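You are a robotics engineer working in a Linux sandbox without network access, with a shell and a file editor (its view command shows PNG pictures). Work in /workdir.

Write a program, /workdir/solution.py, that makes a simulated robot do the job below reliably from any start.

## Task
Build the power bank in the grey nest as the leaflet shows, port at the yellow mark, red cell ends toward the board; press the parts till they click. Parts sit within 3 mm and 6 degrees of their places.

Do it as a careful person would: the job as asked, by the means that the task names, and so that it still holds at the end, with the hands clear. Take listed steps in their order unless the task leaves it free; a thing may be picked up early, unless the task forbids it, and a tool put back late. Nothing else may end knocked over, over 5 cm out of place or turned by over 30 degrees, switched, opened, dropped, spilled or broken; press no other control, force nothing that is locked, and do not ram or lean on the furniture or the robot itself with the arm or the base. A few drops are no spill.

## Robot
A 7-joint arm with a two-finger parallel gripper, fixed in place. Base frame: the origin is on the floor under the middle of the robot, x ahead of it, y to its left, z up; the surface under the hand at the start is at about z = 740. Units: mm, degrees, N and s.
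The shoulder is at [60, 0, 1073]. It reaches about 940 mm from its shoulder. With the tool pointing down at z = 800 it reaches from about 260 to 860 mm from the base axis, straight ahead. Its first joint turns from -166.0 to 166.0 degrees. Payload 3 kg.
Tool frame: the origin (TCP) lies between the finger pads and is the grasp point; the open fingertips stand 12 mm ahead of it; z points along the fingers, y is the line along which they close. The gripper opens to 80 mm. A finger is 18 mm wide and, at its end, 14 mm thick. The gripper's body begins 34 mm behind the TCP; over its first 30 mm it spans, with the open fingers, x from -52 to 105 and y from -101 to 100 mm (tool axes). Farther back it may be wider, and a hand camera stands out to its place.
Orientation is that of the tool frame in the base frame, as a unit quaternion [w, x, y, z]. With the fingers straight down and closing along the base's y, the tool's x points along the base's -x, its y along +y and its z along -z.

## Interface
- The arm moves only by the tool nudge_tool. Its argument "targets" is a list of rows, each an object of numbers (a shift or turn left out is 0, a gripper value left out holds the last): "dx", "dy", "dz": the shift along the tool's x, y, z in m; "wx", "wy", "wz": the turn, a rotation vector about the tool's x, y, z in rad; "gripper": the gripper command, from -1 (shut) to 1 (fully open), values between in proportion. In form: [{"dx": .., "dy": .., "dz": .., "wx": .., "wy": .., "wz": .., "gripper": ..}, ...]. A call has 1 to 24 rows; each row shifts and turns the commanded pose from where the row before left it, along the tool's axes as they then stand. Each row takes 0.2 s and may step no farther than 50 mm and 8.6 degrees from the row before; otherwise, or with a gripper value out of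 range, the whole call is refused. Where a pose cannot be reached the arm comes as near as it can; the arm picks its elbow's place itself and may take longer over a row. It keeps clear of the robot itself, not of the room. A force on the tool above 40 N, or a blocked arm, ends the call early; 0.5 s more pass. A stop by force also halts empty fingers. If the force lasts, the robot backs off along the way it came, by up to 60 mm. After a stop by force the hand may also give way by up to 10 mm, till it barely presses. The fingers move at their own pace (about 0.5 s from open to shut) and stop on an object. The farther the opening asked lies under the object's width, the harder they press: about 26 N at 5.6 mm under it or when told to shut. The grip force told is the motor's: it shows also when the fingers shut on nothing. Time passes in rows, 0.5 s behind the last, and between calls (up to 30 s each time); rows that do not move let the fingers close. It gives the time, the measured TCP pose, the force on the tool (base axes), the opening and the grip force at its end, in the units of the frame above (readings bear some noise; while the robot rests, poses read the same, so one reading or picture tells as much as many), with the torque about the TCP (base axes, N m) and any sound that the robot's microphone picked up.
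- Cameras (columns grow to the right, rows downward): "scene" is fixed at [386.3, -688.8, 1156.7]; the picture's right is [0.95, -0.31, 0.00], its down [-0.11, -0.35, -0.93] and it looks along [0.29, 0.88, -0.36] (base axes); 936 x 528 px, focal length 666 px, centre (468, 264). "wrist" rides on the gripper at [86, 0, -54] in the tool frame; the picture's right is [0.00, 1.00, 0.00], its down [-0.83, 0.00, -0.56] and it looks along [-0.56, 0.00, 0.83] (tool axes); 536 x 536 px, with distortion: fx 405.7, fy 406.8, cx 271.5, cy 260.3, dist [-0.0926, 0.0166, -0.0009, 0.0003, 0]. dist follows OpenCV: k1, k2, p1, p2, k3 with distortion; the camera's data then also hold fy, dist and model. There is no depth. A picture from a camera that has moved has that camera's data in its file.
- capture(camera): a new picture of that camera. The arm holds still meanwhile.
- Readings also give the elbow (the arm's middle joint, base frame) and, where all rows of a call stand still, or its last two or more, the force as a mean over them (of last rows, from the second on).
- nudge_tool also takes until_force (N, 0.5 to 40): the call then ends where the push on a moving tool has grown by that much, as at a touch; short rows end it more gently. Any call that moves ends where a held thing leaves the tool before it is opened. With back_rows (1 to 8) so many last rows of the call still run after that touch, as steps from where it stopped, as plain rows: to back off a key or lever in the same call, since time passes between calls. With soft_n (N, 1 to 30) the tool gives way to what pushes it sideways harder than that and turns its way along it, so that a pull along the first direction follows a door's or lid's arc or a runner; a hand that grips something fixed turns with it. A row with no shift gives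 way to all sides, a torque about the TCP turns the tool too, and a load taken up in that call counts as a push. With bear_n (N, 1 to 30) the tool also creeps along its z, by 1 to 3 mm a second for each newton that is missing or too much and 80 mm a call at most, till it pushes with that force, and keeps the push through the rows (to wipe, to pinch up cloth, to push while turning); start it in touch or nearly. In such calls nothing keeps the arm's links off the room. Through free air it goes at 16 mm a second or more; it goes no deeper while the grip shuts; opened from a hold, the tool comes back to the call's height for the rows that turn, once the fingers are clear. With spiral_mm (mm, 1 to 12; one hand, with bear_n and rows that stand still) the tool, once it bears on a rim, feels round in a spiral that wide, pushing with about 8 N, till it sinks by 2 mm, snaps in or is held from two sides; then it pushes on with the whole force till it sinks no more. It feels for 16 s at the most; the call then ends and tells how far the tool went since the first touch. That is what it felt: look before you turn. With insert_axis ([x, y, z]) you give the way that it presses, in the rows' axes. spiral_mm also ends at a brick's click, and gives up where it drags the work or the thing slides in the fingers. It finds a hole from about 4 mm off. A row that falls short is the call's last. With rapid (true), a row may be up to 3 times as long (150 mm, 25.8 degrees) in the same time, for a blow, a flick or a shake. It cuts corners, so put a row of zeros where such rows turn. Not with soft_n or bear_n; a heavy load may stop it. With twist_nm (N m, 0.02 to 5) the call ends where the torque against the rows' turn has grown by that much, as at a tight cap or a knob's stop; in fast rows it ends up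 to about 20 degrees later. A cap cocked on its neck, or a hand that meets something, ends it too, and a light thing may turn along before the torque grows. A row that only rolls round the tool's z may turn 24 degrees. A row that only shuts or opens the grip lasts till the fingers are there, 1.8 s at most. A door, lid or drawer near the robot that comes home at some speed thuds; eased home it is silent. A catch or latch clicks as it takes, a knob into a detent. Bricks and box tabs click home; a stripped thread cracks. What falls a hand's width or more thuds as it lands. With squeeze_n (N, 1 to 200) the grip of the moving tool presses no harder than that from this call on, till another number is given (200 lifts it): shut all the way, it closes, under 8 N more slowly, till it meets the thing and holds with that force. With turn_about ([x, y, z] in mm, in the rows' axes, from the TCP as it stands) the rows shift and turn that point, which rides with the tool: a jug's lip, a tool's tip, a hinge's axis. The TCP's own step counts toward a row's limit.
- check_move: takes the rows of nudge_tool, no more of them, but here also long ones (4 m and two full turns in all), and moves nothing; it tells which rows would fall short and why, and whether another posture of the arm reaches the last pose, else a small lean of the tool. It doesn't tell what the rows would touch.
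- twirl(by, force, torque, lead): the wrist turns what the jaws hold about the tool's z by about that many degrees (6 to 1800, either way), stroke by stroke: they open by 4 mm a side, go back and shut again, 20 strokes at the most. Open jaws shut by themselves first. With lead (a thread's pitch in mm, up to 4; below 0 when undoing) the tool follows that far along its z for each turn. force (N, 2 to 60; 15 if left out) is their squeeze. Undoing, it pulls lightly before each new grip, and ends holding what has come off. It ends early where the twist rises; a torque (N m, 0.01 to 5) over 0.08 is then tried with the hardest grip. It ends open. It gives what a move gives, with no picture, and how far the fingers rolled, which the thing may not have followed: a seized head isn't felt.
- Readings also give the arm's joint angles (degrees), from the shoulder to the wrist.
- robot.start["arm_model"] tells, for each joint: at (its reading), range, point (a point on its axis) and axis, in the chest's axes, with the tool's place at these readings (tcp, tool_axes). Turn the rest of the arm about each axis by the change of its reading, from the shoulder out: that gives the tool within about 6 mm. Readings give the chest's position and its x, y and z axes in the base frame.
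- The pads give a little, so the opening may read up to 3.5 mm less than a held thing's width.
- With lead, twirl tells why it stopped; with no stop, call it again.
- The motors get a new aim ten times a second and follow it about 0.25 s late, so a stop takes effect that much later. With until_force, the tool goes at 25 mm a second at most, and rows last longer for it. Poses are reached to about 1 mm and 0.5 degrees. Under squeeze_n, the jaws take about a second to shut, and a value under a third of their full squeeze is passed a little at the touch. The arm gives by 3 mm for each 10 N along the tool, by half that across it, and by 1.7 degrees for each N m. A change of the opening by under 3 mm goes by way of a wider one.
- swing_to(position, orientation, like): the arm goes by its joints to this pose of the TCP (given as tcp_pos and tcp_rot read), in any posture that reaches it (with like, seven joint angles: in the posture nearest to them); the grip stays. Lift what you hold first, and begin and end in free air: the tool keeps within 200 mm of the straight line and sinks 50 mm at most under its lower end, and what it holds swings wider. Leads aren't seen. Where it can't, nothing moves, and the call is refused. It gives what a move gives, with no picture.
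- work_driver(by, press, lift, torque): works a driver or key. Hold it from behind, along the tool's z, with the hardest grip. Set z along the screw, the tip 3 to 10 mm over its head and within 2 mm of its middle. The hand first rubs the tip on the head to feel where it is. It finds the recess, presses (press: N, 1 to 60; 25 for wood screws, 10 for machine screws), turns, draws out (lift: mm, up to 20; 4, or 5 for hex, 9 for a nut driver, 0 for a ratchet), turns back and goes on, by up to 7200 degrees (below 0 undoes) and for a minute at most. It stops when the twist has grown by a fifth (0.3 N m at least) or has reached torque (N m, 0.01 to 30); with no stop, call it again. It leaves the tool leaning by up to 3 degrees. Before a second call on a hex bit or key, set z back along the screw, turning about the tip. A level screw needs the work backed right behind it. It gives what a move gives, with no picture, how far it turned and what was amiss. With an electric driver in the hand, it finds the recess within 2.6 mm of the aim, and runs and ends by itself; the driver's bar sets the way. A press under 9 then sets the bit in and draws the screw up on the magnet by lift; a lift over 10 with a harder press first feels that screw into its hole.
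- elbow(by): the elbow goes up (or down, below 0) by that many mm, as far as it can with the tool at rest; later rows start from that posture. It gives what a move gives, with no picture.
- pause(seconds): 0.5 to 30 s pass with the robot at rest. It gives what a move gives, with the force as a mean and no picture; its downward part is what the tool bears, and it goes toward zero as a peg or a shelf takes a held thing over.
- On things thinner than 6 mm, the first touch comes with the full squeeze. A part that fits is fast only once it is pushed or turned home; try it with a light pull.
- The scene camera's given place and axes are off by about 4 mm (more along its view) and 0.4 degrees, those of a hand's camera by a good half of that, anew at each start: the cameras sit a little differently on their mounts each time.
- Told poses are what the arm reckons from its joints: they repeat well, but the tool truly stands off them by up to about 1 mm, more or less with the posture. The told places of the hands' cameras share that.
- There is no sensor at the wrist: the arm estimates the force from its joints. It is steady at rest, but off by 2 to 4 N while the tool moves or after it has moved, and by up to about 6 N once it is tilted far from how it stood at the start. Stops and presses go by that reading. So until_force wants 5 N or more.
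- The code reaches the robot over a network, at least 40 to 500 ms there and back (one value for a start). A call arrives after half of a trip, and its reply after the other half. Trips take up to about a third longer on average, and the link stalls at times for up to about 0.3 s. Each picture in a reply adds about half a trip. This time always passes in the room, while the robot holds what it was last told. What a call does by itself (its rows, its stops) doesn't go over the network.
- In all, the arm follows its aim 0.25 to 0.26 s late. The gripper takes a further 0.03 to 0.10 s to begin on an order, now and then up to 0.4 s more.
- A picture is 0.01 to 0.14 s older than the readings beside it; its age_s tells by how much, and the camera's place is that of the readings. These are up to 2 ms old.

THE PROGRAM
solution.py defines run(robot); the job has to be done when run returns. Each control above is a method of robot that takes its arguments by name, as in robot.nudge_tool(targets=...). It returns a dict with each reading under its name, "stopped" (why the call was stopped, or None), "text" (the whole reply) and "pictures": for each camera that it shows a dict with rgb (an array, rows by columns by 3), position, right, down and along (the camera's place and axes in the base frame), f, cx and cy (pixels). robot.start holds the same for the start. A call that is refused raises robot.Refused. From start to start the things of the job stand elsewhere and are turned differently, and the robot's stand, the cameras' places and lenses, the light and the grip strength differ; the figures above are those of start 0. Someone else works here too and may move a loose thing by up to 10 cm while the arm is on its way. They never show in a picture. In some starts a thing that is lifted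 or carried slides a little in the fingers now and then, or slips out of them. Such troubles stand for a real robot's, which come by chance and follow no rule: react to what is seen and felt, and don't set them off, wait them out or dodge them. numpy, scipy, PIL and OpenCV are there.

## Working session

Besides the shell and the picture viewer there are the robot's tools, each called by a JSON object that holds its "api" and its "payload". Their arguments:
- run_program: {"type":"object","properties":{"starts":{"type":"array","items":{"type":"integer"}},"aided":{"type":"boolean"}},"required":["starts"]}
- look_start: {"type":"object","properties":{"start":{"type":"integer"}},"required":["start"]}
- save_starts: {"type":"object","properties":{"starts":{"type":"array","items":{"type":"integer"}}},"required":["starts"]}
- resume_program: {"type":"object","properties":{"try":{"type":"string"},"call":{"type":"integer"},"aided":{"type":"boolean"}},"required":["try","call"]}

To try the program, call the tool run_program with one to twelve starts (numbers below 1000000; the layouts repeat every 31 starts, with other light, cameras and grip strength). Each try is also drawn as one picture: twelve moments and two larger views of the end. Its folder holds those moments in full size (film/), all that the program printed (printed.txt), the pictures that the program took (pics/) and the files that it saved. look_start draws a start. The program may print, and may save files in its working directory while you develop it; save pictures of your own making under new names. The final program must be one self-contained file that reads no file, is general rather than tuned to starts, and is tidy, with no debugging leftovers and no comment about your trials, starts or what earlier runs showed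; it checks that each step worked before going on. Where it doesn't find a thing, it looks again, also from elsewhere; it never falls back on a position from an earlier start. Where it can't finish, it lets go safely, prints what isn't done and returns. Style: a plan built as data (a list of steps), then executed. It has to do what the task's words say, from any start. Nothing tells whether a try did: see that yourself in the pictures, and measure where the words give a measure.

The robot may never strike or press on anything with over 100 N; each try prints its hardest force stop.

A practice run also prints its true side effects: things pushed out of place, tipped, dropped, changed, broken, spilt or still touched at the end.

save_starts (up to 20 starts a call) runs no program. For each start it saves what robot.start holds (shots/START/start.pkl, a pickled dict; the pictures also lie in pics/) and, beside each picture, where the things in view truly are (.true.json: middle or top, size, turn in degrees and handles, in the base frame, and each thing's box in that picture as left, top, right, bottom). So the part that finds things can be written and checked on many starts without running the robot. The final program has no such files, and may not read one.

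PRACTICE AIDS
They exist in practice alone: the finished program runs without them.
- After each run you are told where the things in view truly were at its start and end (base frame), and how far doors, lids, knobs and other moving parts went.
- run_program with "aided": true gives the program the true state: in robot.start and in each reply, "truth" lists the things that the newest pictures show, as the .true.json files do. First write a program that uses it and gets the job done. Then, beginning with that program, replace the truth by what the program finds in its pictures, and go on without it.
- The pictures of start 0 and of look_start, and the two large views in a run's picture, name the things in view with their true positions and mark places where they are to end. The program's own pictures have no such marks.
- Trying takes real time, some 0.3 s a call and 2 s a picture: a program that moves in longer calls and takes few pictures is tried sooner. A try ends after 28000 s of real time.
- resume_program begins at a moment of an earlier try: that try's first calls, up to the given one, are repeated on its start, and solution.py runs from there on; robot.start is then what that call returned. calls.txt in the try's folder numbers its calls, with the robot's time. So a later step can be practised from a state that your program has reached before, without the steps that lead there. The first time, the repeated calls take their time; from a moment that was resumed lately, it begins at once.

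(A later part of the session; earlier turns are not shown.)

View /workdir/dev/m_scene_0.png

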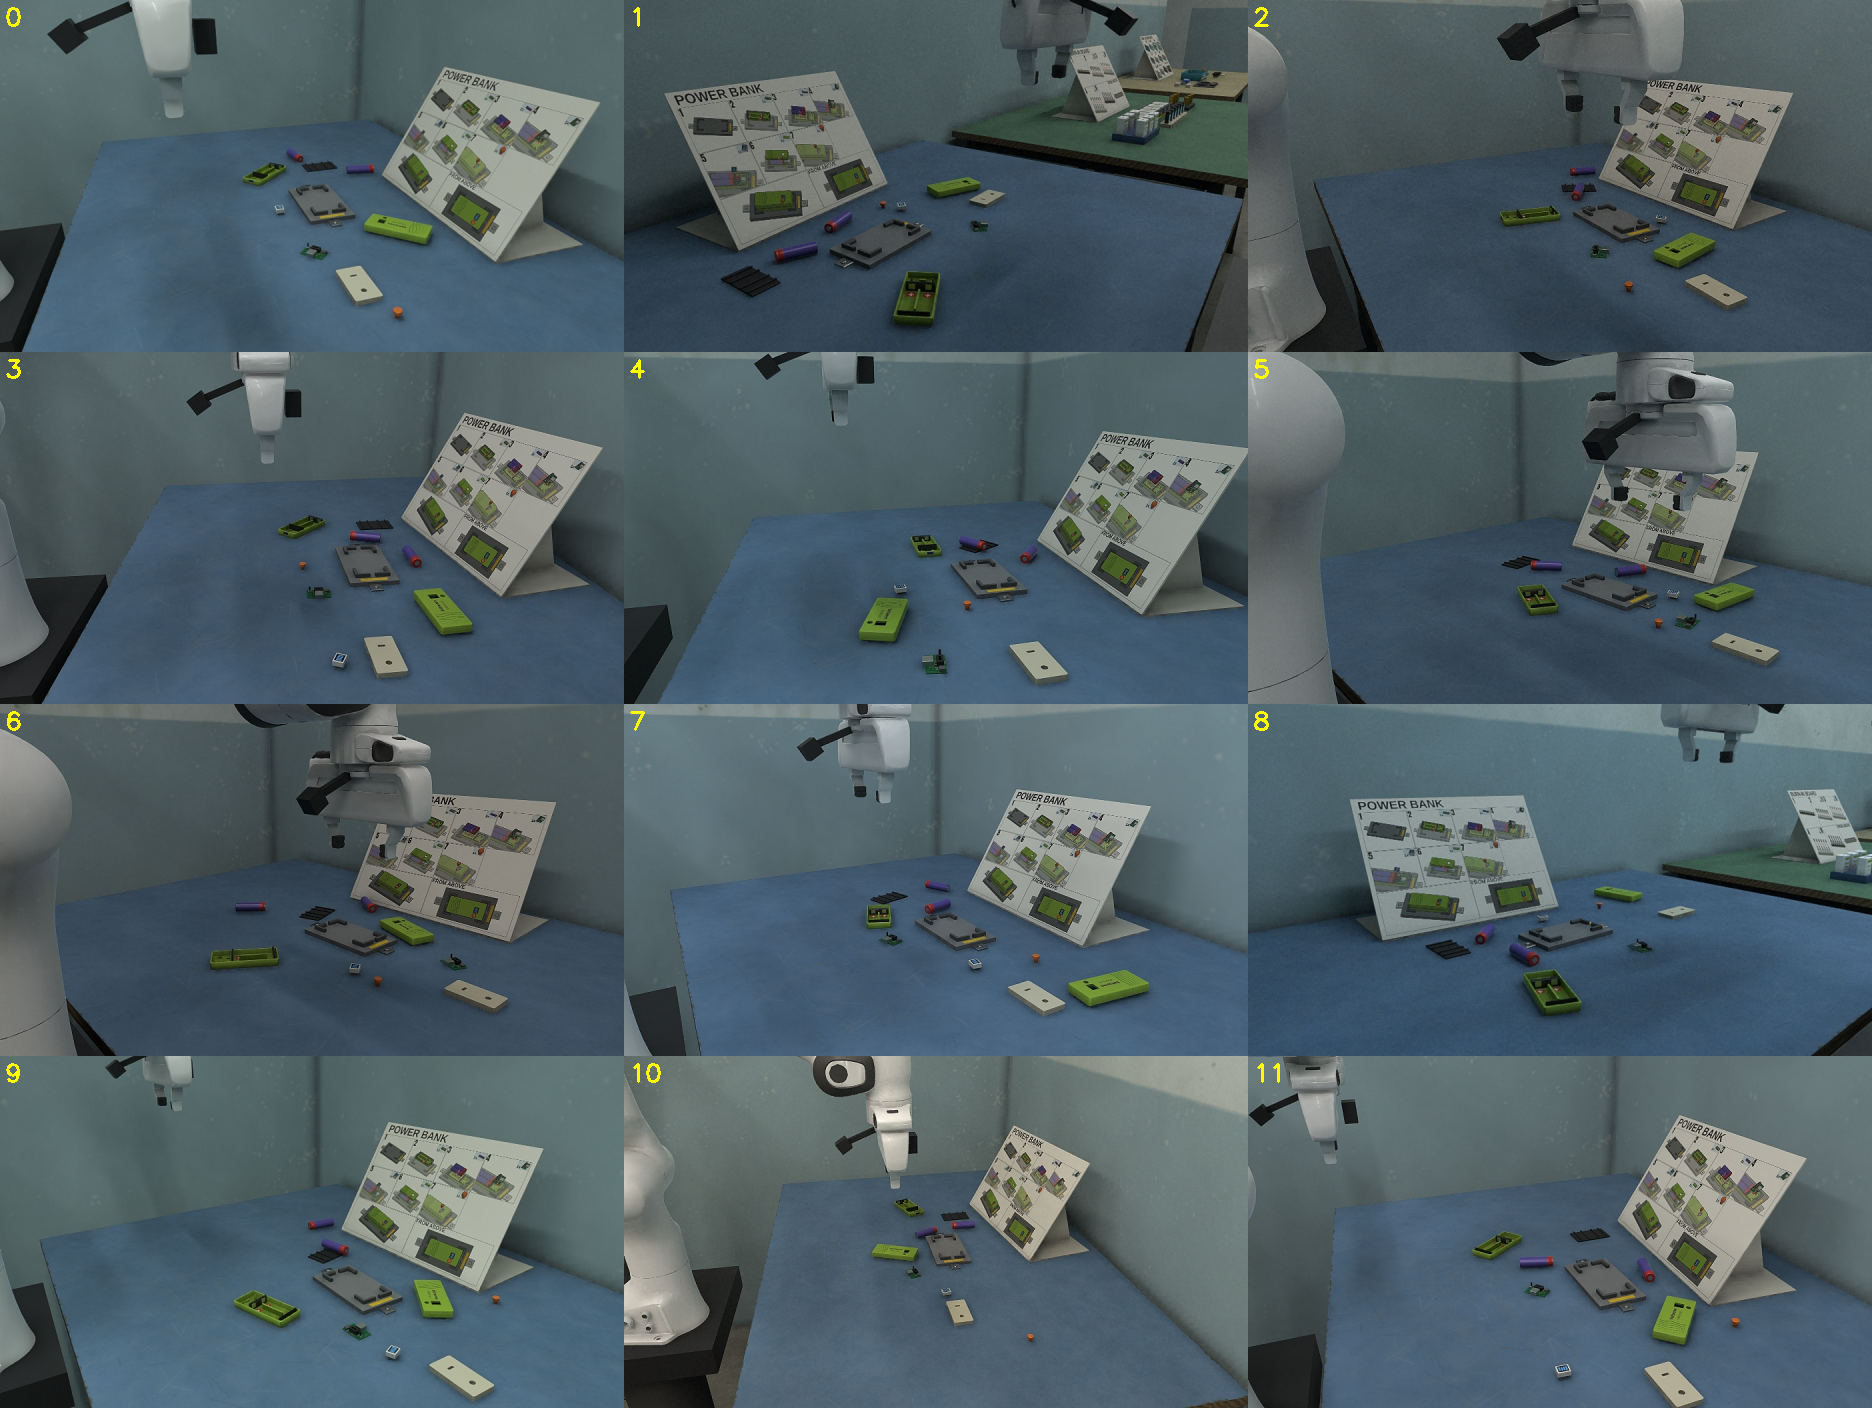

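```bash
cd /workdir; cat > dev/base.py <<'E'
import numpy as np, cv2, pickle, time
from scipy.spatial.transform import Rotation as Rot
def q2R(q): return Rot.from_quat([q[1],q[2],q[3],q[0]]).as_matrix()
def R2q(R):
    q=Rot.from_matrix(R).as_quat(); return [float(q[3]),float(q[0]),float(q[1]),float(q[2])]
def Rz(a): return Rot.from_euler('z',a,degrees=True).as_matrix()
def Ry(a): return Rot.from_euler('y',a,degrees=True).as_matrix()
def Rx(a): return Rot.from_euler('x',a,degrees=True).as_matrix()
DOWN=np.diag([-1.,1,-1])
CAM=np.array([86.,0,-54]); LOOK=np.array([-0.563,0,0.8264])
class Arm:
    def __init__(s,robot):
        s.r=robot; s.take(robot.start); s.log=[]
    def take(s,o):
        s.o=o; s.p=np.array(o['tcp_pos'],float); s.R=q2R(o['tcp_rot']); return o
    def rows(s,p0,R0,p,R,step=45,turn=8):
        d=R0.T@(np.array(p)-p0); w=Rot.from_matrix(R0.T@R).as_rotvec()
        n=max(1,int(np.ceil(max(np.linalg.norm(d)/step,np.degrees(np.linalg.norm(w))/turn))))
        out=[]
        for i in range(n):
            di=Rot.from_rotvec(w*i/n).as_matrix().T@d/n/1000
            out.append(dict(dx=float(di[0]),dy=float(di[1]),dz=float(di[2]),wx=float(w[0]/n),wy=float(w[1]/n),wz=float(w[2]/n)))
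        return out
    def go(s,p,R=None,grip=None,step=45,turn=8,**k):
        R=s.R if R is None else R
        rows=s.rows(s.p,s.R,p,R,step,turn)
        if grip is not None: rows[0]['gripper']=grip
        for i in range(0,len(rows),24):
            o=s.take(s.r.nudge_tool(targets=rows[i:i+24],**k))
            if o['stopped']: break
        print('go',np.round(p,1),'err',np.round(s.p-p,2),np.round(np.degrees(Rot.from_matrix(s.R@R.T).as_rotvec()),2),o['stopped'],o['force'],o['opening'],o['joint angles'],list(o.get('pictures',{})),o['time_s'])
        return o
    def look(s,pt,dist,yaw,tilt,**k):
        R=Rz(yaw)@Ry(-tilt)@DOWN
        return s.go(np.array(pt)-R@(CAM+dist*LOOK),R,**k)
    def snap(s,tag,cam='wrist'):
        o=s.r.capture(camera=cam); o=dict(o); o['tag']=tag; s.log.append(o); return o
    def save(s,name='log.pkl'):
        pickle.dump(s.log,open(name,'wb'))
E
cat dev/base.py > solution.py; cat >> solution.py <<'E'
def run(robot):
    a=Arm(robot)
    o=a.go([560,150,1000],DOWN); print(o['text']); print(o.keys())
    o=a.snap('over'); print(o['text']); print(o.keys(), o['pictures'].keys())
    a.go([700,130,1000],Ry(-20)@DOWN); a.snap('leaf')
    a.go([790,230,950],Ry(-25)@DOWN); a.snap('leaf')
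    a.go([790,130,950],Ry(-25)@DOWN); a.snap('leaf')
    a.go([790,30,950],Ry(-25)@DOWN); a.snap('leaf')
    a.go([600,130,950],DOWN)
    a.look([690,130,745],250,0,-30); a.snap('nest')
    a.look([603,339,750],170,0,-30); a.snap('lower')
    a.look([605,-47,750],150,0,-30); a.snap('board')
    a.save()
E
```

```text
(no output)
```

{"api": "run_program", "payload": {"starts": [0], "aided": true}}

```text
start 0: the program ran to its end; ended at 24 s after 17 calls; force stops 0; side effects: none; picture: runs/004_start0/film.png
truly, at the start (base frame, mm): lower shell middle [603.0, 339.0, 749.0], turned -137.0 degrees; circuit board middle [605.0, -47.0, 746.0], turned -137.0 degrees; battery cell middle [840.0, 288.0, 750.0], turned -11.0 degrees; battery cell middle [711.0, 444.0, 750.0], turned -80.0 degrees; display module middle [587.0, 126.0, 747.0], turned -2.0 degrees; upper shell middle [781.0, -25.0, 749.0], turned 136.0 degrees; push button middle [664.0, -243.0, 747.0], turned 67.0 degrees; small parts holder middle [640.0, -160.0, 744.0], turned -90.0 degrees
truly, at the end (base frame, mm): lower shell middle [603.0, 339.0, 749.0], turned -137.0 degrees; circuit board middle [605.0, -47.0, 746.0], turned -137.0 degrees; battery cell middle [711.0, 444.0, 750.0], turned -80.0 degrees; display module middle [587.0, 126.0, 747.0], turned -2.0 degrees; upper shell middle [781.0, -25.0, 749.0], turned 136.0 degrees; push button middle [664.0, -243.0, 747.0], turned 67.0 degrees; small parts holder middle [640.0, -160.0, 744.0], turned -90.0 degrees; power bank leaflet middle [980.0, 38.0, 873.0], turned -90.0 degrees; cell rest middle [755.0, 360.0, 743.0], turned -90.0 degrees
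go [ 560  150 1000] err [-0.3  0.3  0.5] [ 0.    0.11 -0.11] None [1.4, -0.8, 0.7] 80.0 [-5.8, 0.6, 22.5, 129.0, -0.3, 50.5, 17.0] [] 2.7
time_s: 2.7
tcp_pos: [559.7, 150.3, 1000.5]
tcp_rot: [-0.001, 0.001, 1.0, 0.0]
force: [1.4, -0.8, 0.7]
torque: [0.11, 0.14, -0.01]
opening: 80.0
gripper_force: 0.0
joint angles: [-5.8, 0.6, 22.5, 129.0, -0.3, 50.5, 17.0]
elbow: [141.9, 23.2, 1387.9]
joints allow a turn about the tool's z of: [100.0, -220.0]
chest position: [0.1, 0.2, 1073.1]
chest axes: [[1.0, 0.0001, 0.0], [-0.0001, 1.0, 0.0], [0.0, 0.0, 1.0]]
dict_keys(['stopped', 'text', 'time_s', 'tcp_pos', 'tcp_rot', 'force', 'torque', 'opening', 'gripper_force', 'joint angles', 'elbow', "joints allow a turn about the tool's z of", 'chest position', 'chest axes', 'truth', 'pictures'])
taken
dict_keys(['stopped', 'text', 'taken', 'truth', 'pictures', 'tag']) dict_keys(['wrist'])
go [ 700  130 1000] err [0.4 0.6 1. ] [0.17 0.08 0.38] None [-0.1, 0.8, 0.2] 80.0 [-5.2, 15.2, 17.5, 116.5, -15.8, 30.1, 23.0] [] 5.1
go [790 230 950] err [ 0.5 -1.   0.6] [-0.49 -0.07 -0.46] None [-1.7, 0.3, 1.0] 80.0 [8.6, 36.5, 10.9, 91.9, -27.6, 30.7, 37.6] [] 7.4
go [790 130 950] err [ 0.4  1.  -1.8] [ 0.46 -0.07  0.57] None [-0.4, 1.0, 1.9] 80.0 [-3.4, 33.0, 14.7, 99.7, -25.4, 25.0, 27.7] [] 9.6
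go [790  30 950] err [-0.8 -2.   0.1] [-0.12 -0.07 -0.5 ] None [-0.9, 0.7, 1.3] 80.0 [-13.3, 31.0, 16.3, 103.3, -21.2, 22.9, 17.2] [] 11.7
go [600 130 950] err [-0.2  1.   0.9] [ 0.   -0.23  0.11] None [2.1, -0.7, 1.3] 80.0 [-11.2, 11.1, 25.3, 124.7, -6.7, 45.3, 18.2] [] 14.4
go [718.9 130.  904.5] err [-0.09 -1.1  -1.43] [0.06 0.27 0.22] None [3.0, 1.1, 1.1] 80.0 [-1.7, 58.0, 21.5, 53.7, -10.9, 100.2, 15.6] [] 16.3
go [637.8 339.  829.8] err [ 1.47 -0.5   0.64] [-0.06 -0.09 -0.22] None [1.1, -0.5, 0.0] 80.0 [11.8, 60.1, 24.3, 63.1, -6.6, 86.3, 31.8] [] 19.9
go [641.3 -47.  809.8] err [-0.52  1.3  -0.51] [ 0.05 -0.09 -0.25] None [3.1, 0.5, -1.0] 80.0 [-18.0, 45.4, 17.1, 90.6, -13.5, 76.4, 4.5] [] 23.3
```

```bash
cd /workdir; ls runs/004_start0 runs/004_start0/pics; cat runs/004_start0/calls.txt | head -30; python3 - <<'E'
import cv2,glob,numpy as np
f=sorted(glob.glob('runs/004_start0/pics/*wrist.png'))
print(f)
ims=[cv2.imread(x) for x in f]
cv2.imwrite('dev/a.png',np.vstack([np.hstack([cv2.resize(i,None,fx=1.7,fy=1.7,interpolation=cv2.INTER_CUBIC) for i in ims[k:k+2]]) for k in (-7,-5)]))
E
```

```text
runs/004_start0:
calls.txt
film
film.png
log.pkl
pics
printed.txt
solution.py

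runs/004_start0/pics:
000_scene.json
000_scene.png
000_wrist.json
000_wrist.png
002_wrist.json
002_wrist.png
005_wrist.json
005_wrist.png
007_wrist.json
007_wrist.png
009_wrist.json
009_wrist.png
012_wrist.json
012_wrist.png
015_wrist.json
015_wrist.png
018_wrist.json
018_wrist.png
021_wrist.json
021_wrist.png
1 2.7 s nudge_tool
2 3.1 s capture
3 5.1 s nudge_tool
4 5.5 s capture
5 7.4 s nudge_tool
6 7.8 s capture
7 9.6 s nudge_tool
8 10.0 s capture
9 11.7 s nudge_tool
10 12.1 s capture
11 14.4 s nudge_tool
12 16.3 s nudge_tool
13 16.7 s capture
14 19.9 s nudge_tool
15 20.3 s capture
16 23.3 s nudge_tool
17 23.7 s capture
['runs/004_start0/pics/000_wrist.png', 'runs/004_start0/pics/002_wrist.png', 'runs/004_start0/pics/005_wrist.png', 'runs/004_start0/pics/007_wrist.png', 'runs/004_start0/pics/009_wrist.png', 'runs/004_start0/pics/012_wrist.png', 'runs/004_start0/pics/015_wrist.png', 'runs/004_start0/pics/018_wrist.png', 'runs/004_start0/pics/021_wrist.png']
```

View /workdir/dev/a.png

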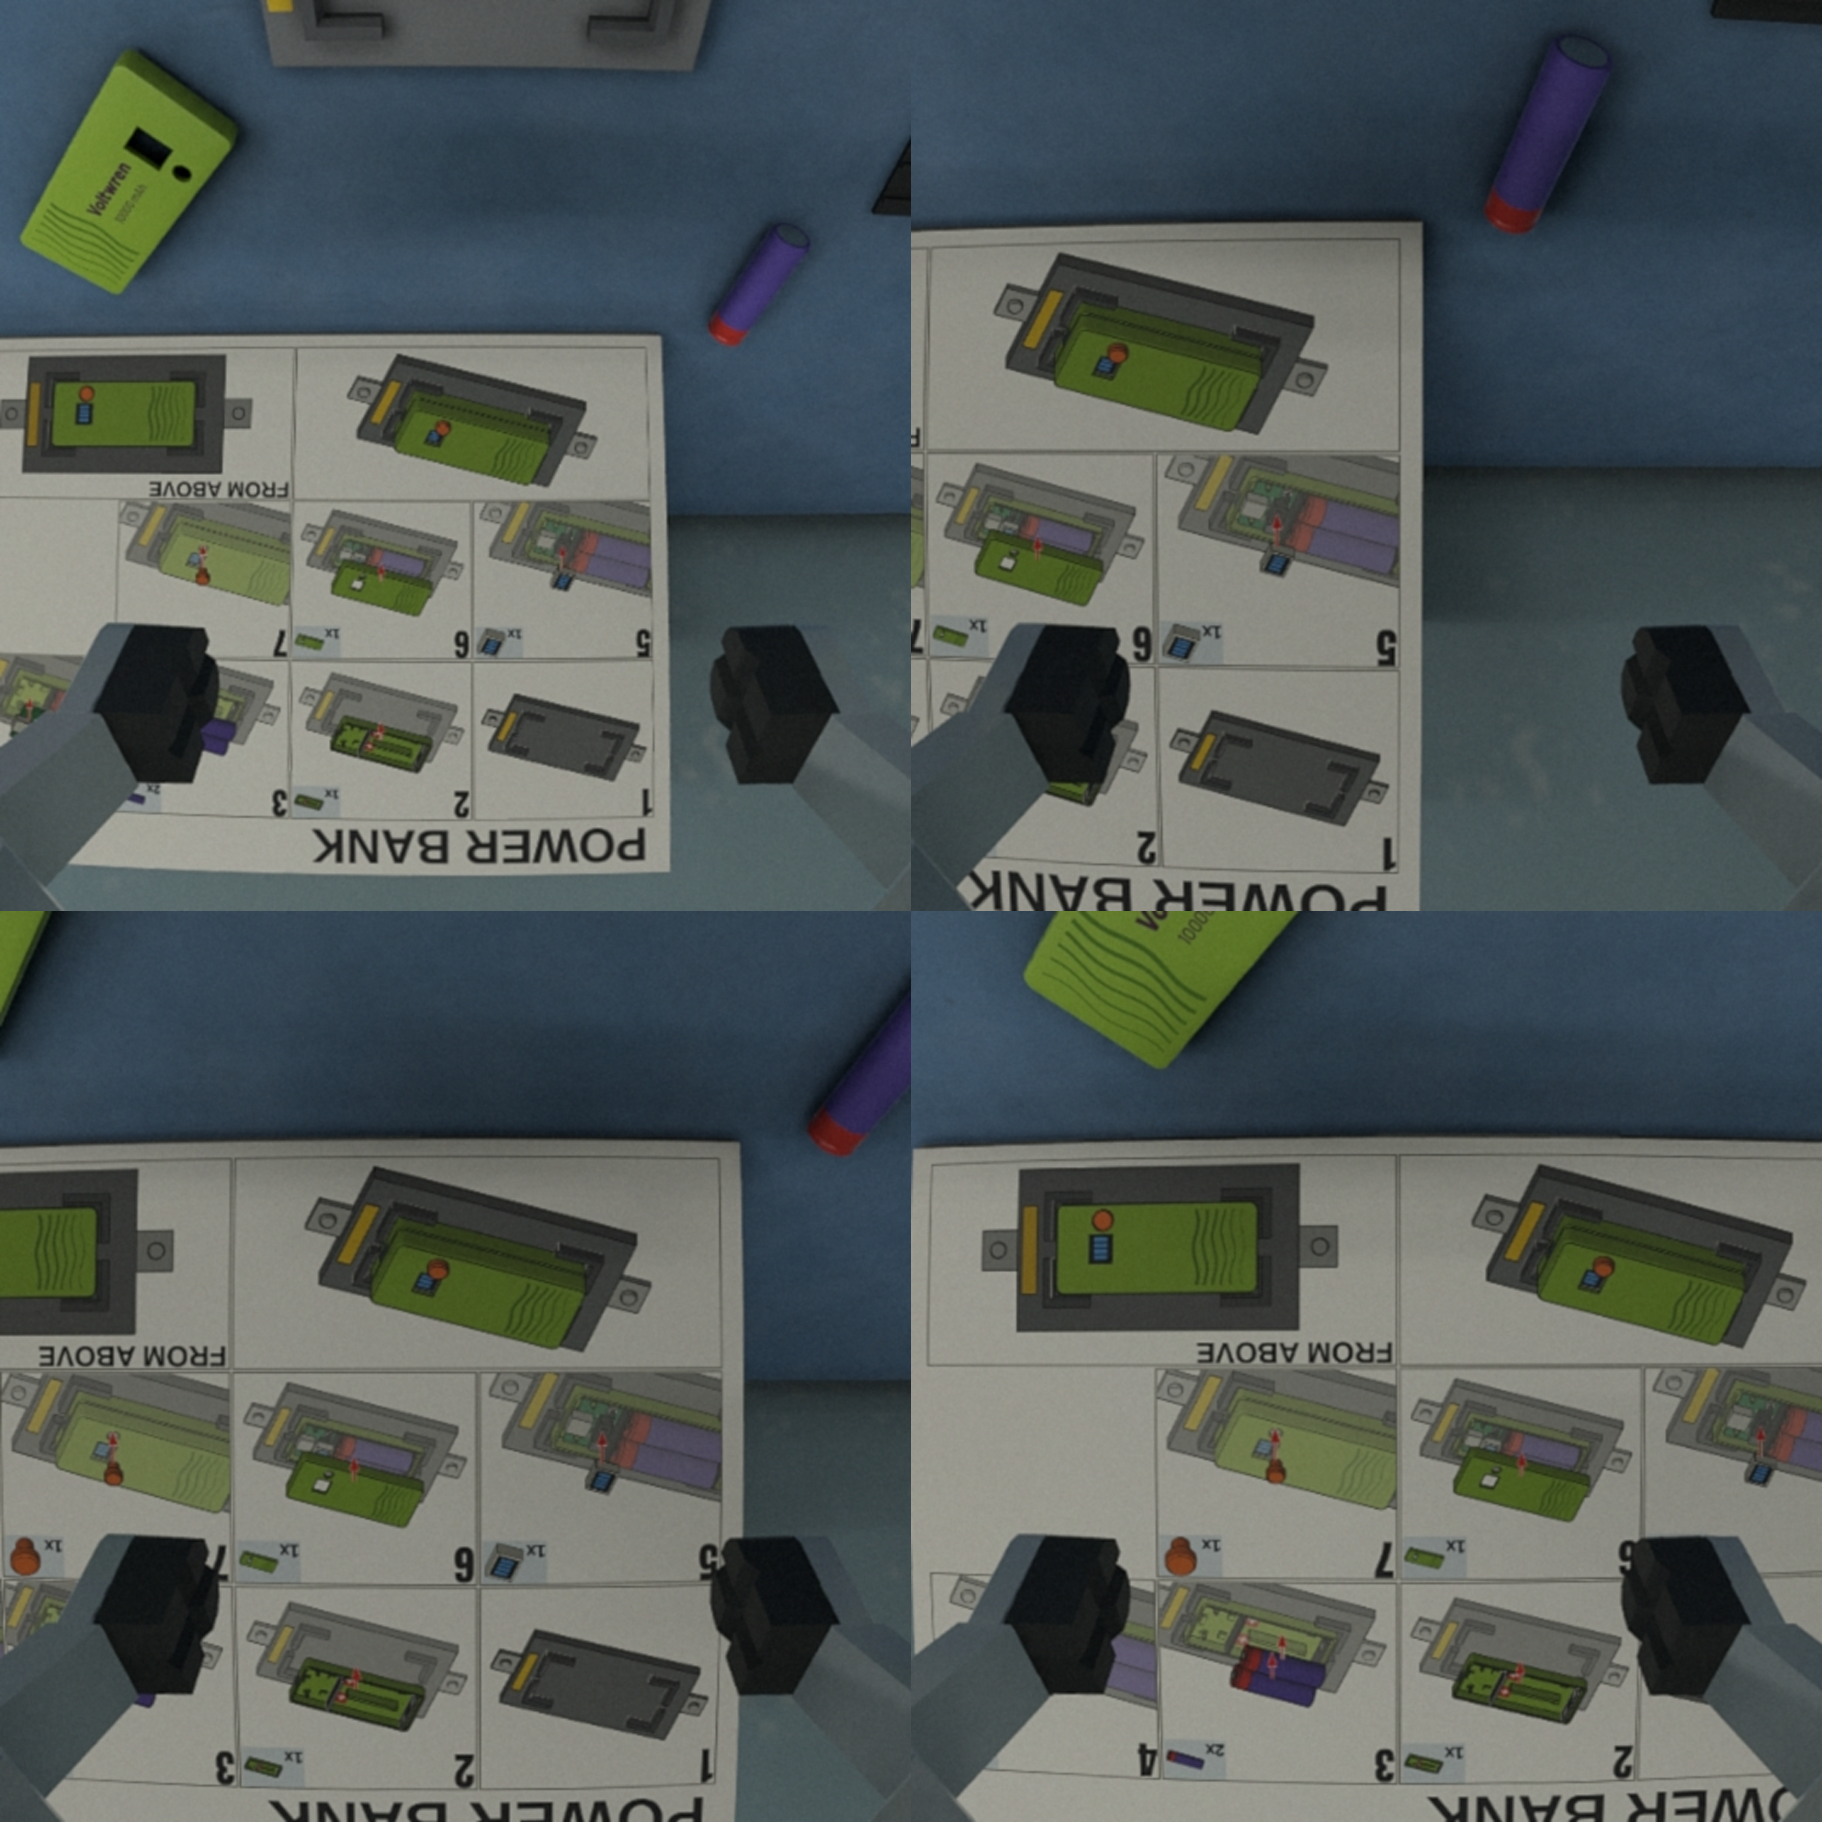

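```bash
cd /workdir; python3 - <<'E'
import cv2,glob,numpy as np
f=sorted(glob.glob('runs/004_start0/pics/*wrist.png'))
ims=[cv2.imread(x) for x in f]
ims=[ims[1]]+ims[-3:]
cv2.imwrite('dev/a.png',np.vstack([np.hstack([cv2.resize(i,None,fx=1.5,fy=1.5,interpolation=cv2.INTER_CUBIC) for i in ims[k:k+2]]) for k in (0,2)]))
import pickle
L=pickle.load(open('runs/004_start0/log.pkl','rb'))
print(L[1]['truth']); print(L[1]['taken'])
E
```

```text
[{'name': 'lower shell', 'centre': [603.0, 339.0, 749.0], 'size': [120.0, 53.0, 18.0], 'yaw': -137.0, 'tilt': 0, 'foot_top_z': [740.0, 758.0]}, {'name': 'circuit board', 'centre': [605.0, -47.0, 746.0], 'size': [31.0, 44.0, 12.0], 'yaw': -137.0, 'tilt': 0, 'foot_top_z': [740.0, 752.0]}, {'name': 'battery cell', 'centre': [840.0, 288.0, 750.0], 'size': [70.0, 21.0, 21.0], 'yaw': -11.0, 'tilt': 0, 'foot_top_z': [740.0, 761.0]}, {'name': 'battery cell', 'centre': [711.0, 444.0, 750.0], 'size': [70.0, 21.0, 21.0], 'yaw': -80.0, 'tilt': 0, 'foot_top_z': [740.0, 761.0]}, {'name': 'display module', 'centre': [587.0, 126.0, 747.0], 'size': [16.0, 20.0, 14.0], 'yaw': -2.0, 'tilt': 0, 'foot_top_z': [740.0, 754.0]}, {'name': 'upper shell', 'centre': [781.0, -25.0, 749.0], 'size': [120.0, 53.0, 18.0], 'yaw': 136.0, 'tilt': 0, 'foot_top_z': [740.0, 758.0]}, {'name': 'push button', 'centre': [664.0, -243.0, 747.0], 'size': [13.0, 13.0, 14.0], 'yaw': 67.0, 'tilt': 0, 'foot_top_z': [740.0, 754.0]}, {'name': 'power bank leaflet', 'centre': [980.0, 38.0, 873.0], 'size': [420.0, 193.0, 265.0], 'yaw': -90.0, 'tilt': 0, 'foot_top_z': [740.0, 1005.0]}, {'name': 'cell rest', 'centre': [755.0, 360.0, 743.0], 'size': [50.0, 84.0, 7.0], 'yaw': -90.0, 'tilt': 0, 'foot_top_z': [740.0, 747.0]}, {'name': 'small parts holder', 'centre': [640.0, -160.0, 744.0], 'size':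 [84.0, 44.0, 9.0], 'yaw': -90.0, 'tilt': 0, 'foot_top_z': [740.0, 749.0]}]
```

View /workdir/dev/a.png

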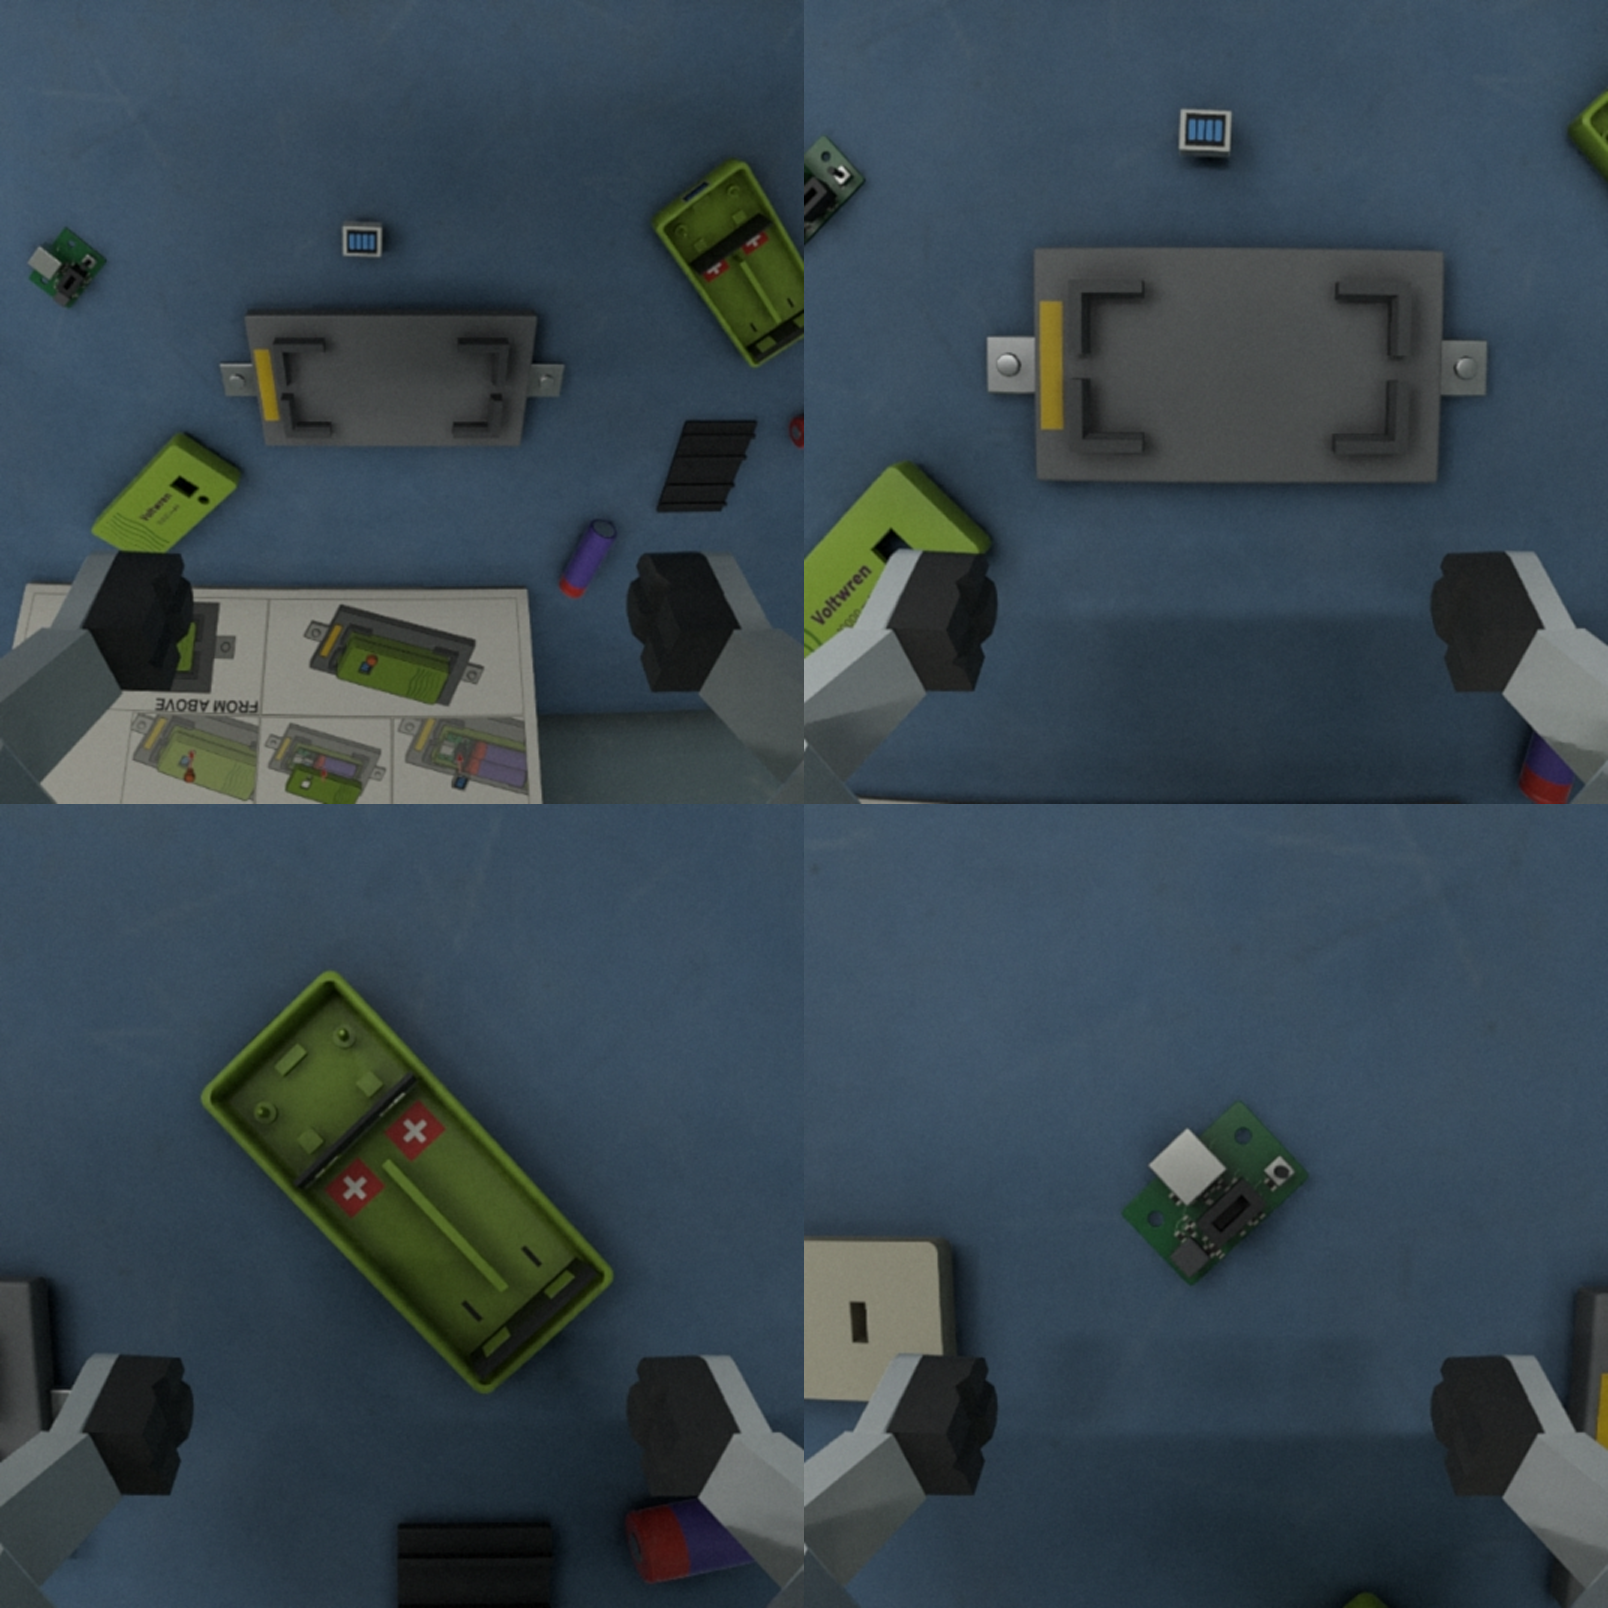

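```bash
cd /workdir; cat dev/base.py > solution.py; cat >> solution.py <<'E'
def run(robot):
    a=Arm(robot)
    o=a.go([480,0,1000],DOWN); T=a.snap('over')['truth']
    o=a.go([480,100,1000],DOWN); T=T+a.snap('over')['truth']
    T={t['name']:t for t in T}
    s13=abs(T['lower shell']['centre'][0]-561)<2
    names=['lower shell','display module','push button','upper shell'] if s13 else ['circuit board']
    for n in names:
        t=T[n]; c=np.array(t['centre']); az=np.degrees(np.arctan2(c[1],c[0]-60))
        d=165 if 'shell' in n else 135
        step=45 if n in('circuit board','lower shell') else 90
        ys=sorted([(t['yaw']+k*step-az+105)%360-105+az for k in range(360//step)])
        ys=[y for y in ys if y-az<195]
        a.go([*a.p[:2],900]); a.look(c,220,ys[0],0)
        for i,y in enumerate(ys):
            if i: a.look(c,d+10,(y+ys[i-1])/2,0)
            a.look(c,d,y,0); a.snap(n)
            if step==90 or abs((y-t['yaw']+1)%90)<2:
                a.look(c,d,y,28); a.snap(n)
                if y-az<100: a.look(c,d+5,y,-30); a.snap(n)
        a.look(c,220,ys[-1],0); a.look(c,220,(ys[-1]+az)/2,0); a.look(c,220,az,0)
    if not s13:
        c=np.array([690,135,750])
        for y,t in [(0,-30),(0,0),(0,25),(-45,0),(-90,0),(-90,20),(-30,0),(45,0),(90,0),(90,20),(135,-10),(170,-10)]:
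            a.look(c,210,y,t); a.snap('nest')
    a.save()
E
```

```text
(no output)
```

{"api": "run_program", "payload": {"starts": [13,1], "aided": true}}

```text
start 13: the program ran to its end; ended at 144 s after 112 calls; force stops 0; side effects: none; picture: runs/005_start13/film.png
truly, at the start (base frame, mm): lower shell middle [561.0, 116.0, 749.0], turned -160.0 degrees; circuit board middle [788.0, -84.0, 746.0], turned 24.0 degrees; battery cell middle [816.0, 228.0, 750.0], turned 133.0 degrees; battery cell middle [674.0, 124.0, 750.0], turned -104.0 degrees; display module middle [547.0, -33.0, 747.0], turned 146.0 degrees; upper shell middle [589.0, -156.0, 749.0], turned 90.0 degrees; push button middle [479.0, -26.0, 747.0], turned -41.0 degrees
truly, at the end (base frame, mm): lower shell middle [501.0, 41.0, 749.0], turned -168.0 degrees; circuit board middle [788.0, -84.0, 746.0], turned 24.0 degrees; battery cell middle [816.0, 228.0, 750.0], turned 133.0 degrees; battery cell middle [674.0, 124.0, 750.0], turned -104.0 degrees; display module middle [547.0, -33.0, 747.0], turned 146.0 degrees; upper shell middle [589.0, -156.0, 749.0], turned 90.0 degrees; push button middle [479.0, -26.0, 747.0], turned -41.0 degrees; small parts holder middle [640.0, -360.0, 744.0], turned -90.0 degrees; power bank leaflet middle [946.0, -148.0, 873.0], turned -95.0 degrees; cell rest middle [755.0, 160.0, 743.0], turned -90.0 degrees
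1.9, -0.3] 80.0 [-59.0, -1.3, 50.8, 154.4, 2.1, 26.8, -77.6] [] 110.5
go [441.2 -23.7 874.8] err [-0.01  0.26 -0.81] [ 0.22 -0.24  0.23] None [-0.9, -2.2, -1.2] 80.0 [-61.7, -8.8, 62.0, 159.2, 18.6, 25.9, -13.4] [] 113.0
go [441.2 -23.4 900. ] err [-0.1 -0.3  0.1] [-0.   -0.11  0.23] None [-1.0, -2.0, -1.7] 80.0 [-55.8, -15.7, 56.8, 158.5, 25.5, 32.6, -18.7] [] 114.0
go [ 589.  -118.1  876.8] err [ 0.3  -0.76  0.09] [ 0.08  0.08 -0.4 ] None [-1.5, -1.2, -0.7] 80.0 [-56.9, 22.9, 43.6, 127.9, -25.6, 38.1, 95.4] [] 116.9
go [ 589.  -149.1  831.4] err [0.4  0.51 0.44] [0.   0.16 0.32] None [-0.7, -1.1, 0.1] 80.0 [-54.2, 29.3, 37.0, 125.6, -31.4, 34.4, 95.5] [] 118.0
go [ 589.  -111.2  818.5] err [-0.7  -0.05 -0.38] [ 0.08 -0.12 -0.14] None [0.0, -0.2, -1.0] 80.0 [17.1, 26.9, -24.7, 128.7, -36.7, 29.1, 117.9] [] 120.3
go [ 589.  -190.8  828.8] err [0.6  0.03 0.34] [-0.41 -0.18  0.37] None [-2.2, -1.3, -0.3] 80.0 [-38.0, 31.4, 12.3, 113.2, 25.1, 52.8, 44.6] [] 122.9
go [ 580.1 -147.1  839.6] err [ 0.36 -0.16  0.48] [ 0.15  0.06 -0.39] None [-1.2, -1.2, -0.9] 80.0 [-24.0, 21.2, 7.8, 129.0, -5.3, 30.2, 33.2] [] 125.3
go [ 582.1 -156.   831.4] err [-0.5   0.2  -0.66] [0.23 0.11 0.23] None [-1.6, -1.1, -0.9] 80.0 [-34.3, 23.7, 16.7, 127.9, -13.0, 30.1, -7.8] [] 127.2
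go [ 544.2 -156.   818.5] err [0.55 0.5  0.12] [-0.33 -0.13 -0.08] None [-0.7, -2.2, -1.4] 80.0 [-44.1, 25.3, 20.1, 148.1, -13.2, -17.8, -14.3] [] 129.1
go [ 623.8 -156.   828.8] err [-0.03 -0.9   0.14] [0.14 0.13 0.08] None [-0.1, -1.2, -1.7] 80.0 [-22.4, 42.5, 10.9, 91.0, -13.7, 77.4, -5.8] [] 131.7
go [ 580.1 -164.9  839.6] err [-0.34  0.36 -0.32] [ 0.04 -0.11 -0.08] None [-0.6, -2.0, -0.8] 80.0 [-40.0, 23.2, 21.3, 127.9, -15.8, 31.3, -51.5] [] 134.1
go [ 589.  -162.9  831.4] err [ 0.1  -0.51  0.14] [-0.24  0.08  0.16] None [-1.2, -1.2, -0.4] 80.0 [-47.8, 27.3, 29.4, 125.3, -25.0, 32.9, -90.0] [] 136.0
go [ 589.  -200.8  818.5] err [0.7  0.45 0.32] [ 0.07  0.12 -0.14] None [-1.2, -0.8, -0.4] 80.0 [-67.5, 41.9, 42.5, 113.5, -3.5, 48.0, -116.7] [] 137.8
go [ 589.  -193.9  876.8] err [-0.7  -0.24 -0.71] [ 0.16 -0.32 -0.16] None [-1.0, -2.0, -2.1] 80.0 [-54.1, 23.0, 33.7, 124.2, -20.2, 37.9, -96.2] [] 139.6
go [ 558.7 -178.7  876.8] err [-0.18  0.27  0.19] [0.07 0.14 0.05] None [1.3, -1.7, 0.0] 80.0 [-45.7, 16.3, 25.4, 131.3, -12.4, 34.6, -47.7] [] 141.7
go [ 552.7 -145.3  876.8] err [-0.09 -0.61  0.59] [ 0.08 -0.24 -0.12] None [-0.2, -1.5, -1.5] 80.0 [-38.1, 13.5, 21.0, 134.8, -8.7, 32.7, 6.1] [] 143.8

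start 1: the program ran to its end; ended at 68 s after 63 calls; force stops 0; side effects: none; picture: runs/005_start1/film.png
truly, at the start (base frame, mm): lower shell middle [512.0, 296.0, 749.0], turned -59.0 degrees; circuit board middle [578.0, 23.0, 746.0], turned -138.0 degrees; battery cell middle [763.0, 316.0, 750.0], turned 67.0 degrees; battery cell middle [800.0, 186.0, 750.0], turned 106.0 degrees; display module middle [755.0, 50.0, 747.0], turned -131.0 degrees; upper shell middle [734.0, -115.0, 749.0], turned -112.0 degrees; push button middle [795.0, 63.0, 747.0], turned 34.0 degrees
truly, at the end (base frame, mm): lower shell middle [512.0, 296.0, 749.0], turned -59.0 degrees; circuit board middle [578.0, 23.0, 746.0], turned -138.0 degrees; battery cell middle [763.0, 316.0, 750.0], turned 67.0 degrees; battery cell middle [800.0, 186.0, 750.0], turned 106.0 degrees; display module middle [755.0, 50.0, 747.0], turned -131.0 degrees; upper shell middle [734.0, -115.0, 749.0], turned -112.0 degrees; push button middle [795.0, 63.0, 747.0], turned 34.0 degrees; power bank leaflet middle [967.0, 164.0, 873.0], turned -86.0 degrees; small parts holder middle [640.0, -110.0, 744.0], turned -90.0 degrees; cell rest middle [755.0, 410.0, 743.0], turned -90.0 degrees
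74.1  24.9 811.8] err [-0.46 -0.68 -1.03] [-0.09  0.14 -0.04] None [-1.9, 1.5, -0.3] 79.9 [-35.3, 27.5, 34.7, 132.2, -33.3, 28.8, -128.4] [] 34.5
go [568.   23.5 803.6] err [ 0.18  0.68 -0.36] [-0.23  0.12  0.02] None [-1.5, 1.9, -0.4] 79.9 [-38.8, 29.5, 37.4, 132.5, -38.7, 29.0, -147.0] [] 35.7
go [615.8  21.  873.8] err [ 0.19 -0.92  1.19] [ 0.11 -0.35 -0.21] None [-1.1, 1.2, 0.1] 79.9 [-43.0, 26.1, 44.9, 124.9, -29.1, 39.4, -154.9] [] 36.9
go [577.8 -14.9 873.8] err [ 0.05 -0.14 -0.51] [ 0.    0.32 -0.18] None [-0.9, -0.9, -0.8] 79.9 [-33.4, 16.1, 30.8, 133.4, -14.8, 33.8, -80.8] [] 39.8
go [540.2  21.3 873.8] err [-1.08  0.28 -0.31] [ 0.   -0.11 -0.02] None [0.3, 0.6, 0.4] 79.9 [-18.5, 9.3, 20.4, 141.5, -6.5, 29.8, 4.7] [] 42.6
go [721.9 135.  869.6] err [ 0.54 -0.1   0.16] [ 0.14 -0.2   0.08] None [1.0, 0.6, 2.6] 79.9 [-0.1, 60.9, 19.5, 52.9, -10.0, 97.3, 15.3] [] 45.2
go [657.8 135.  869.5] err [-0.67  0.3  -0.44] [-0.23  0.23  0.  ] None [0.8, 0.4, 0.8] 79.9 [-6.8, 28.4, 20.4, 113.1, -14.8, 41.2, 22.5] [] 47.6
go [610.3 135.  844.7] err [ 0.33 -0.8   1.38] [ 0.47 -0.07 -0.01] None [1.1, -0.3, 0.7] 79.9 [18.3, 23.1, -11.4, 133.2, -53.9, -1.4, 63.0] [] 49.2
go [667.2 157.8 869.5] err [-0.31  1.11 -1.24] [-0.11  0.04  0.23] None [1.5, 2.1, 0.0] 79.9 [3.2, 29.5, 12.1, 109.8, -9.0, 41.7, 65.4] [] 51.5
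go [690.  167.2 869.5] err [ 0.3  -0.23  0.06] [-0.41  0.24 -0.32] None [-1.1, 0.9, 1.5] 79.9 [12.1, 32.4, 3.1, 103.6, -2.7, 44.5, 107.0] [] 53.5
go [690.  206.2 851.3] err [-0.6   0.83  0.09] [ 0.46 -0.45  0.24] None [-0.2, 0.0, 0.0] 79.9 [35.8, 40.5, -16.1, 94.3, -9.7, 54.0, 118.8] [] 55.0
go [662.1 151.1 869.5] err [ 0.81 -0.21  1.06] [-0.19  0.17  0.45] None [0.9, 1.0, 0.4] 79.9 [11.4, 27.8, 2.8, 111.3, -2.2, 41.0, 45.0] [] 57.4
go [667.2 112.2 869.5] err [-0.41 -1.41 -1.04] [-0.3   0.12 -0.23] None [1.1, 2.9, 1.6] 79.9 [-3.9, 28.3, 14.8, 112.2, -11.0, 41.0, -27.2] [] 60.2
go [690.  102.8 869.5] err [0.3  0.93 0.46] [ 0.4  -0.24  0.08] None [-0.7, 0.6, 0.7] 79.9 [-11.7, 32.5, 22.5, 107.0, -16.9, 43.6, -70.1] [] 62.2
go [690.   63.8 851.3] err [-0.4   0.87 -0.01] [-0.21  0.41 -0.01] None [0.6, 0.9, 2.5] 79.9 [-29.3, 37.5, 33.7, 109.0, 0.0, 39.2, -91.1] [] 63.6
go [697.8 127.2 873.3] err [ 0.23 -0.83 -0.12] [ 0.15 -0.14 -0.44] None [1.2, 1.3, 2.8] 79.9 [-10.5, 32.8, 24.6, 107.4, -33.4, 41.0, -99.3] [] 65.8
go [700.8 133.1 873.3] err [-0.51 -0.19 -0.22] [-0.3  -0.11  0.18] None [-1.1, 2.9, -0.2] 79.9 [-18.3, 34.4, 32.1, 109.4, -36.9, 36.1, -133.3] [] 67.7
```

```bash
cd /workdir; cat > dev/util.py <<'E'
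import cv2,numpy as np,pickle
def load(run,name='log.pkl'): return pickle.load(open(f'/workdir/runs/{run}/{name}','rb'))
def proj(p,X):
    X=np.atleast_2d(X)-p['position']; c=np.stack([X@p['right'],X@p['down'],X@p['along']],-1)
    x=c[:,0]/c[:,2]; y=c[:,1]/c[:,2]; k1,k2,p1,p2,k3=p.get('dist',np.zeros(5)); r=x*x+y*y; s=1+k1*r+k2*r*r+k3*r**3
    return np.stack([p['f']*(x*s+2*p1*x*y+p2*(r+2*x*x))+p['cx'],p.get('fy',p['f'])*(y*s+p1*(r+2*y*y)+2*p2*x*y)+p['cy']],-1)
def crop(p,c,h,size,gamma=0.7):
    u,v=c
    M=np.array([[size/(2*h),0,-(u-h)*size/(2*h)],[0,size/(2*h),-(v-h)*size/(2*h)]])
    im=cv2.warpAffine(p['rgb'][:,:,::-1],M,(size,size),flags=cv2.INTER_CUBIC)
    return (255*(im/255.)**gamma).astype(np.uint8)
def sheet(ims,cols,name='a'):
    ims=list(ims)
    while len(ims)%cols: ims.append(np.zeros_like(ims[0]))
    cv2.imwrite(f'/workdir/dev/{name}.png',np.vstack([np.hstack(ims[i:i+cols]) for i in range(0,len(ims),cols)]))
E
cd dev; python3 - <<'E'
from util import *
L=load('005_start1')
sheet([crop(o['pictures']['wrist'],(271,260),95,380) for o in L if o['tag']=='circuit board'],4)
L=load('005_start13')
sheet([crop(o['pictures']['wrist'],(271,260),50,250) for o in L if o['tag'] in('display module','push button')],6,'b')
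E
```

```text
(no output)
```

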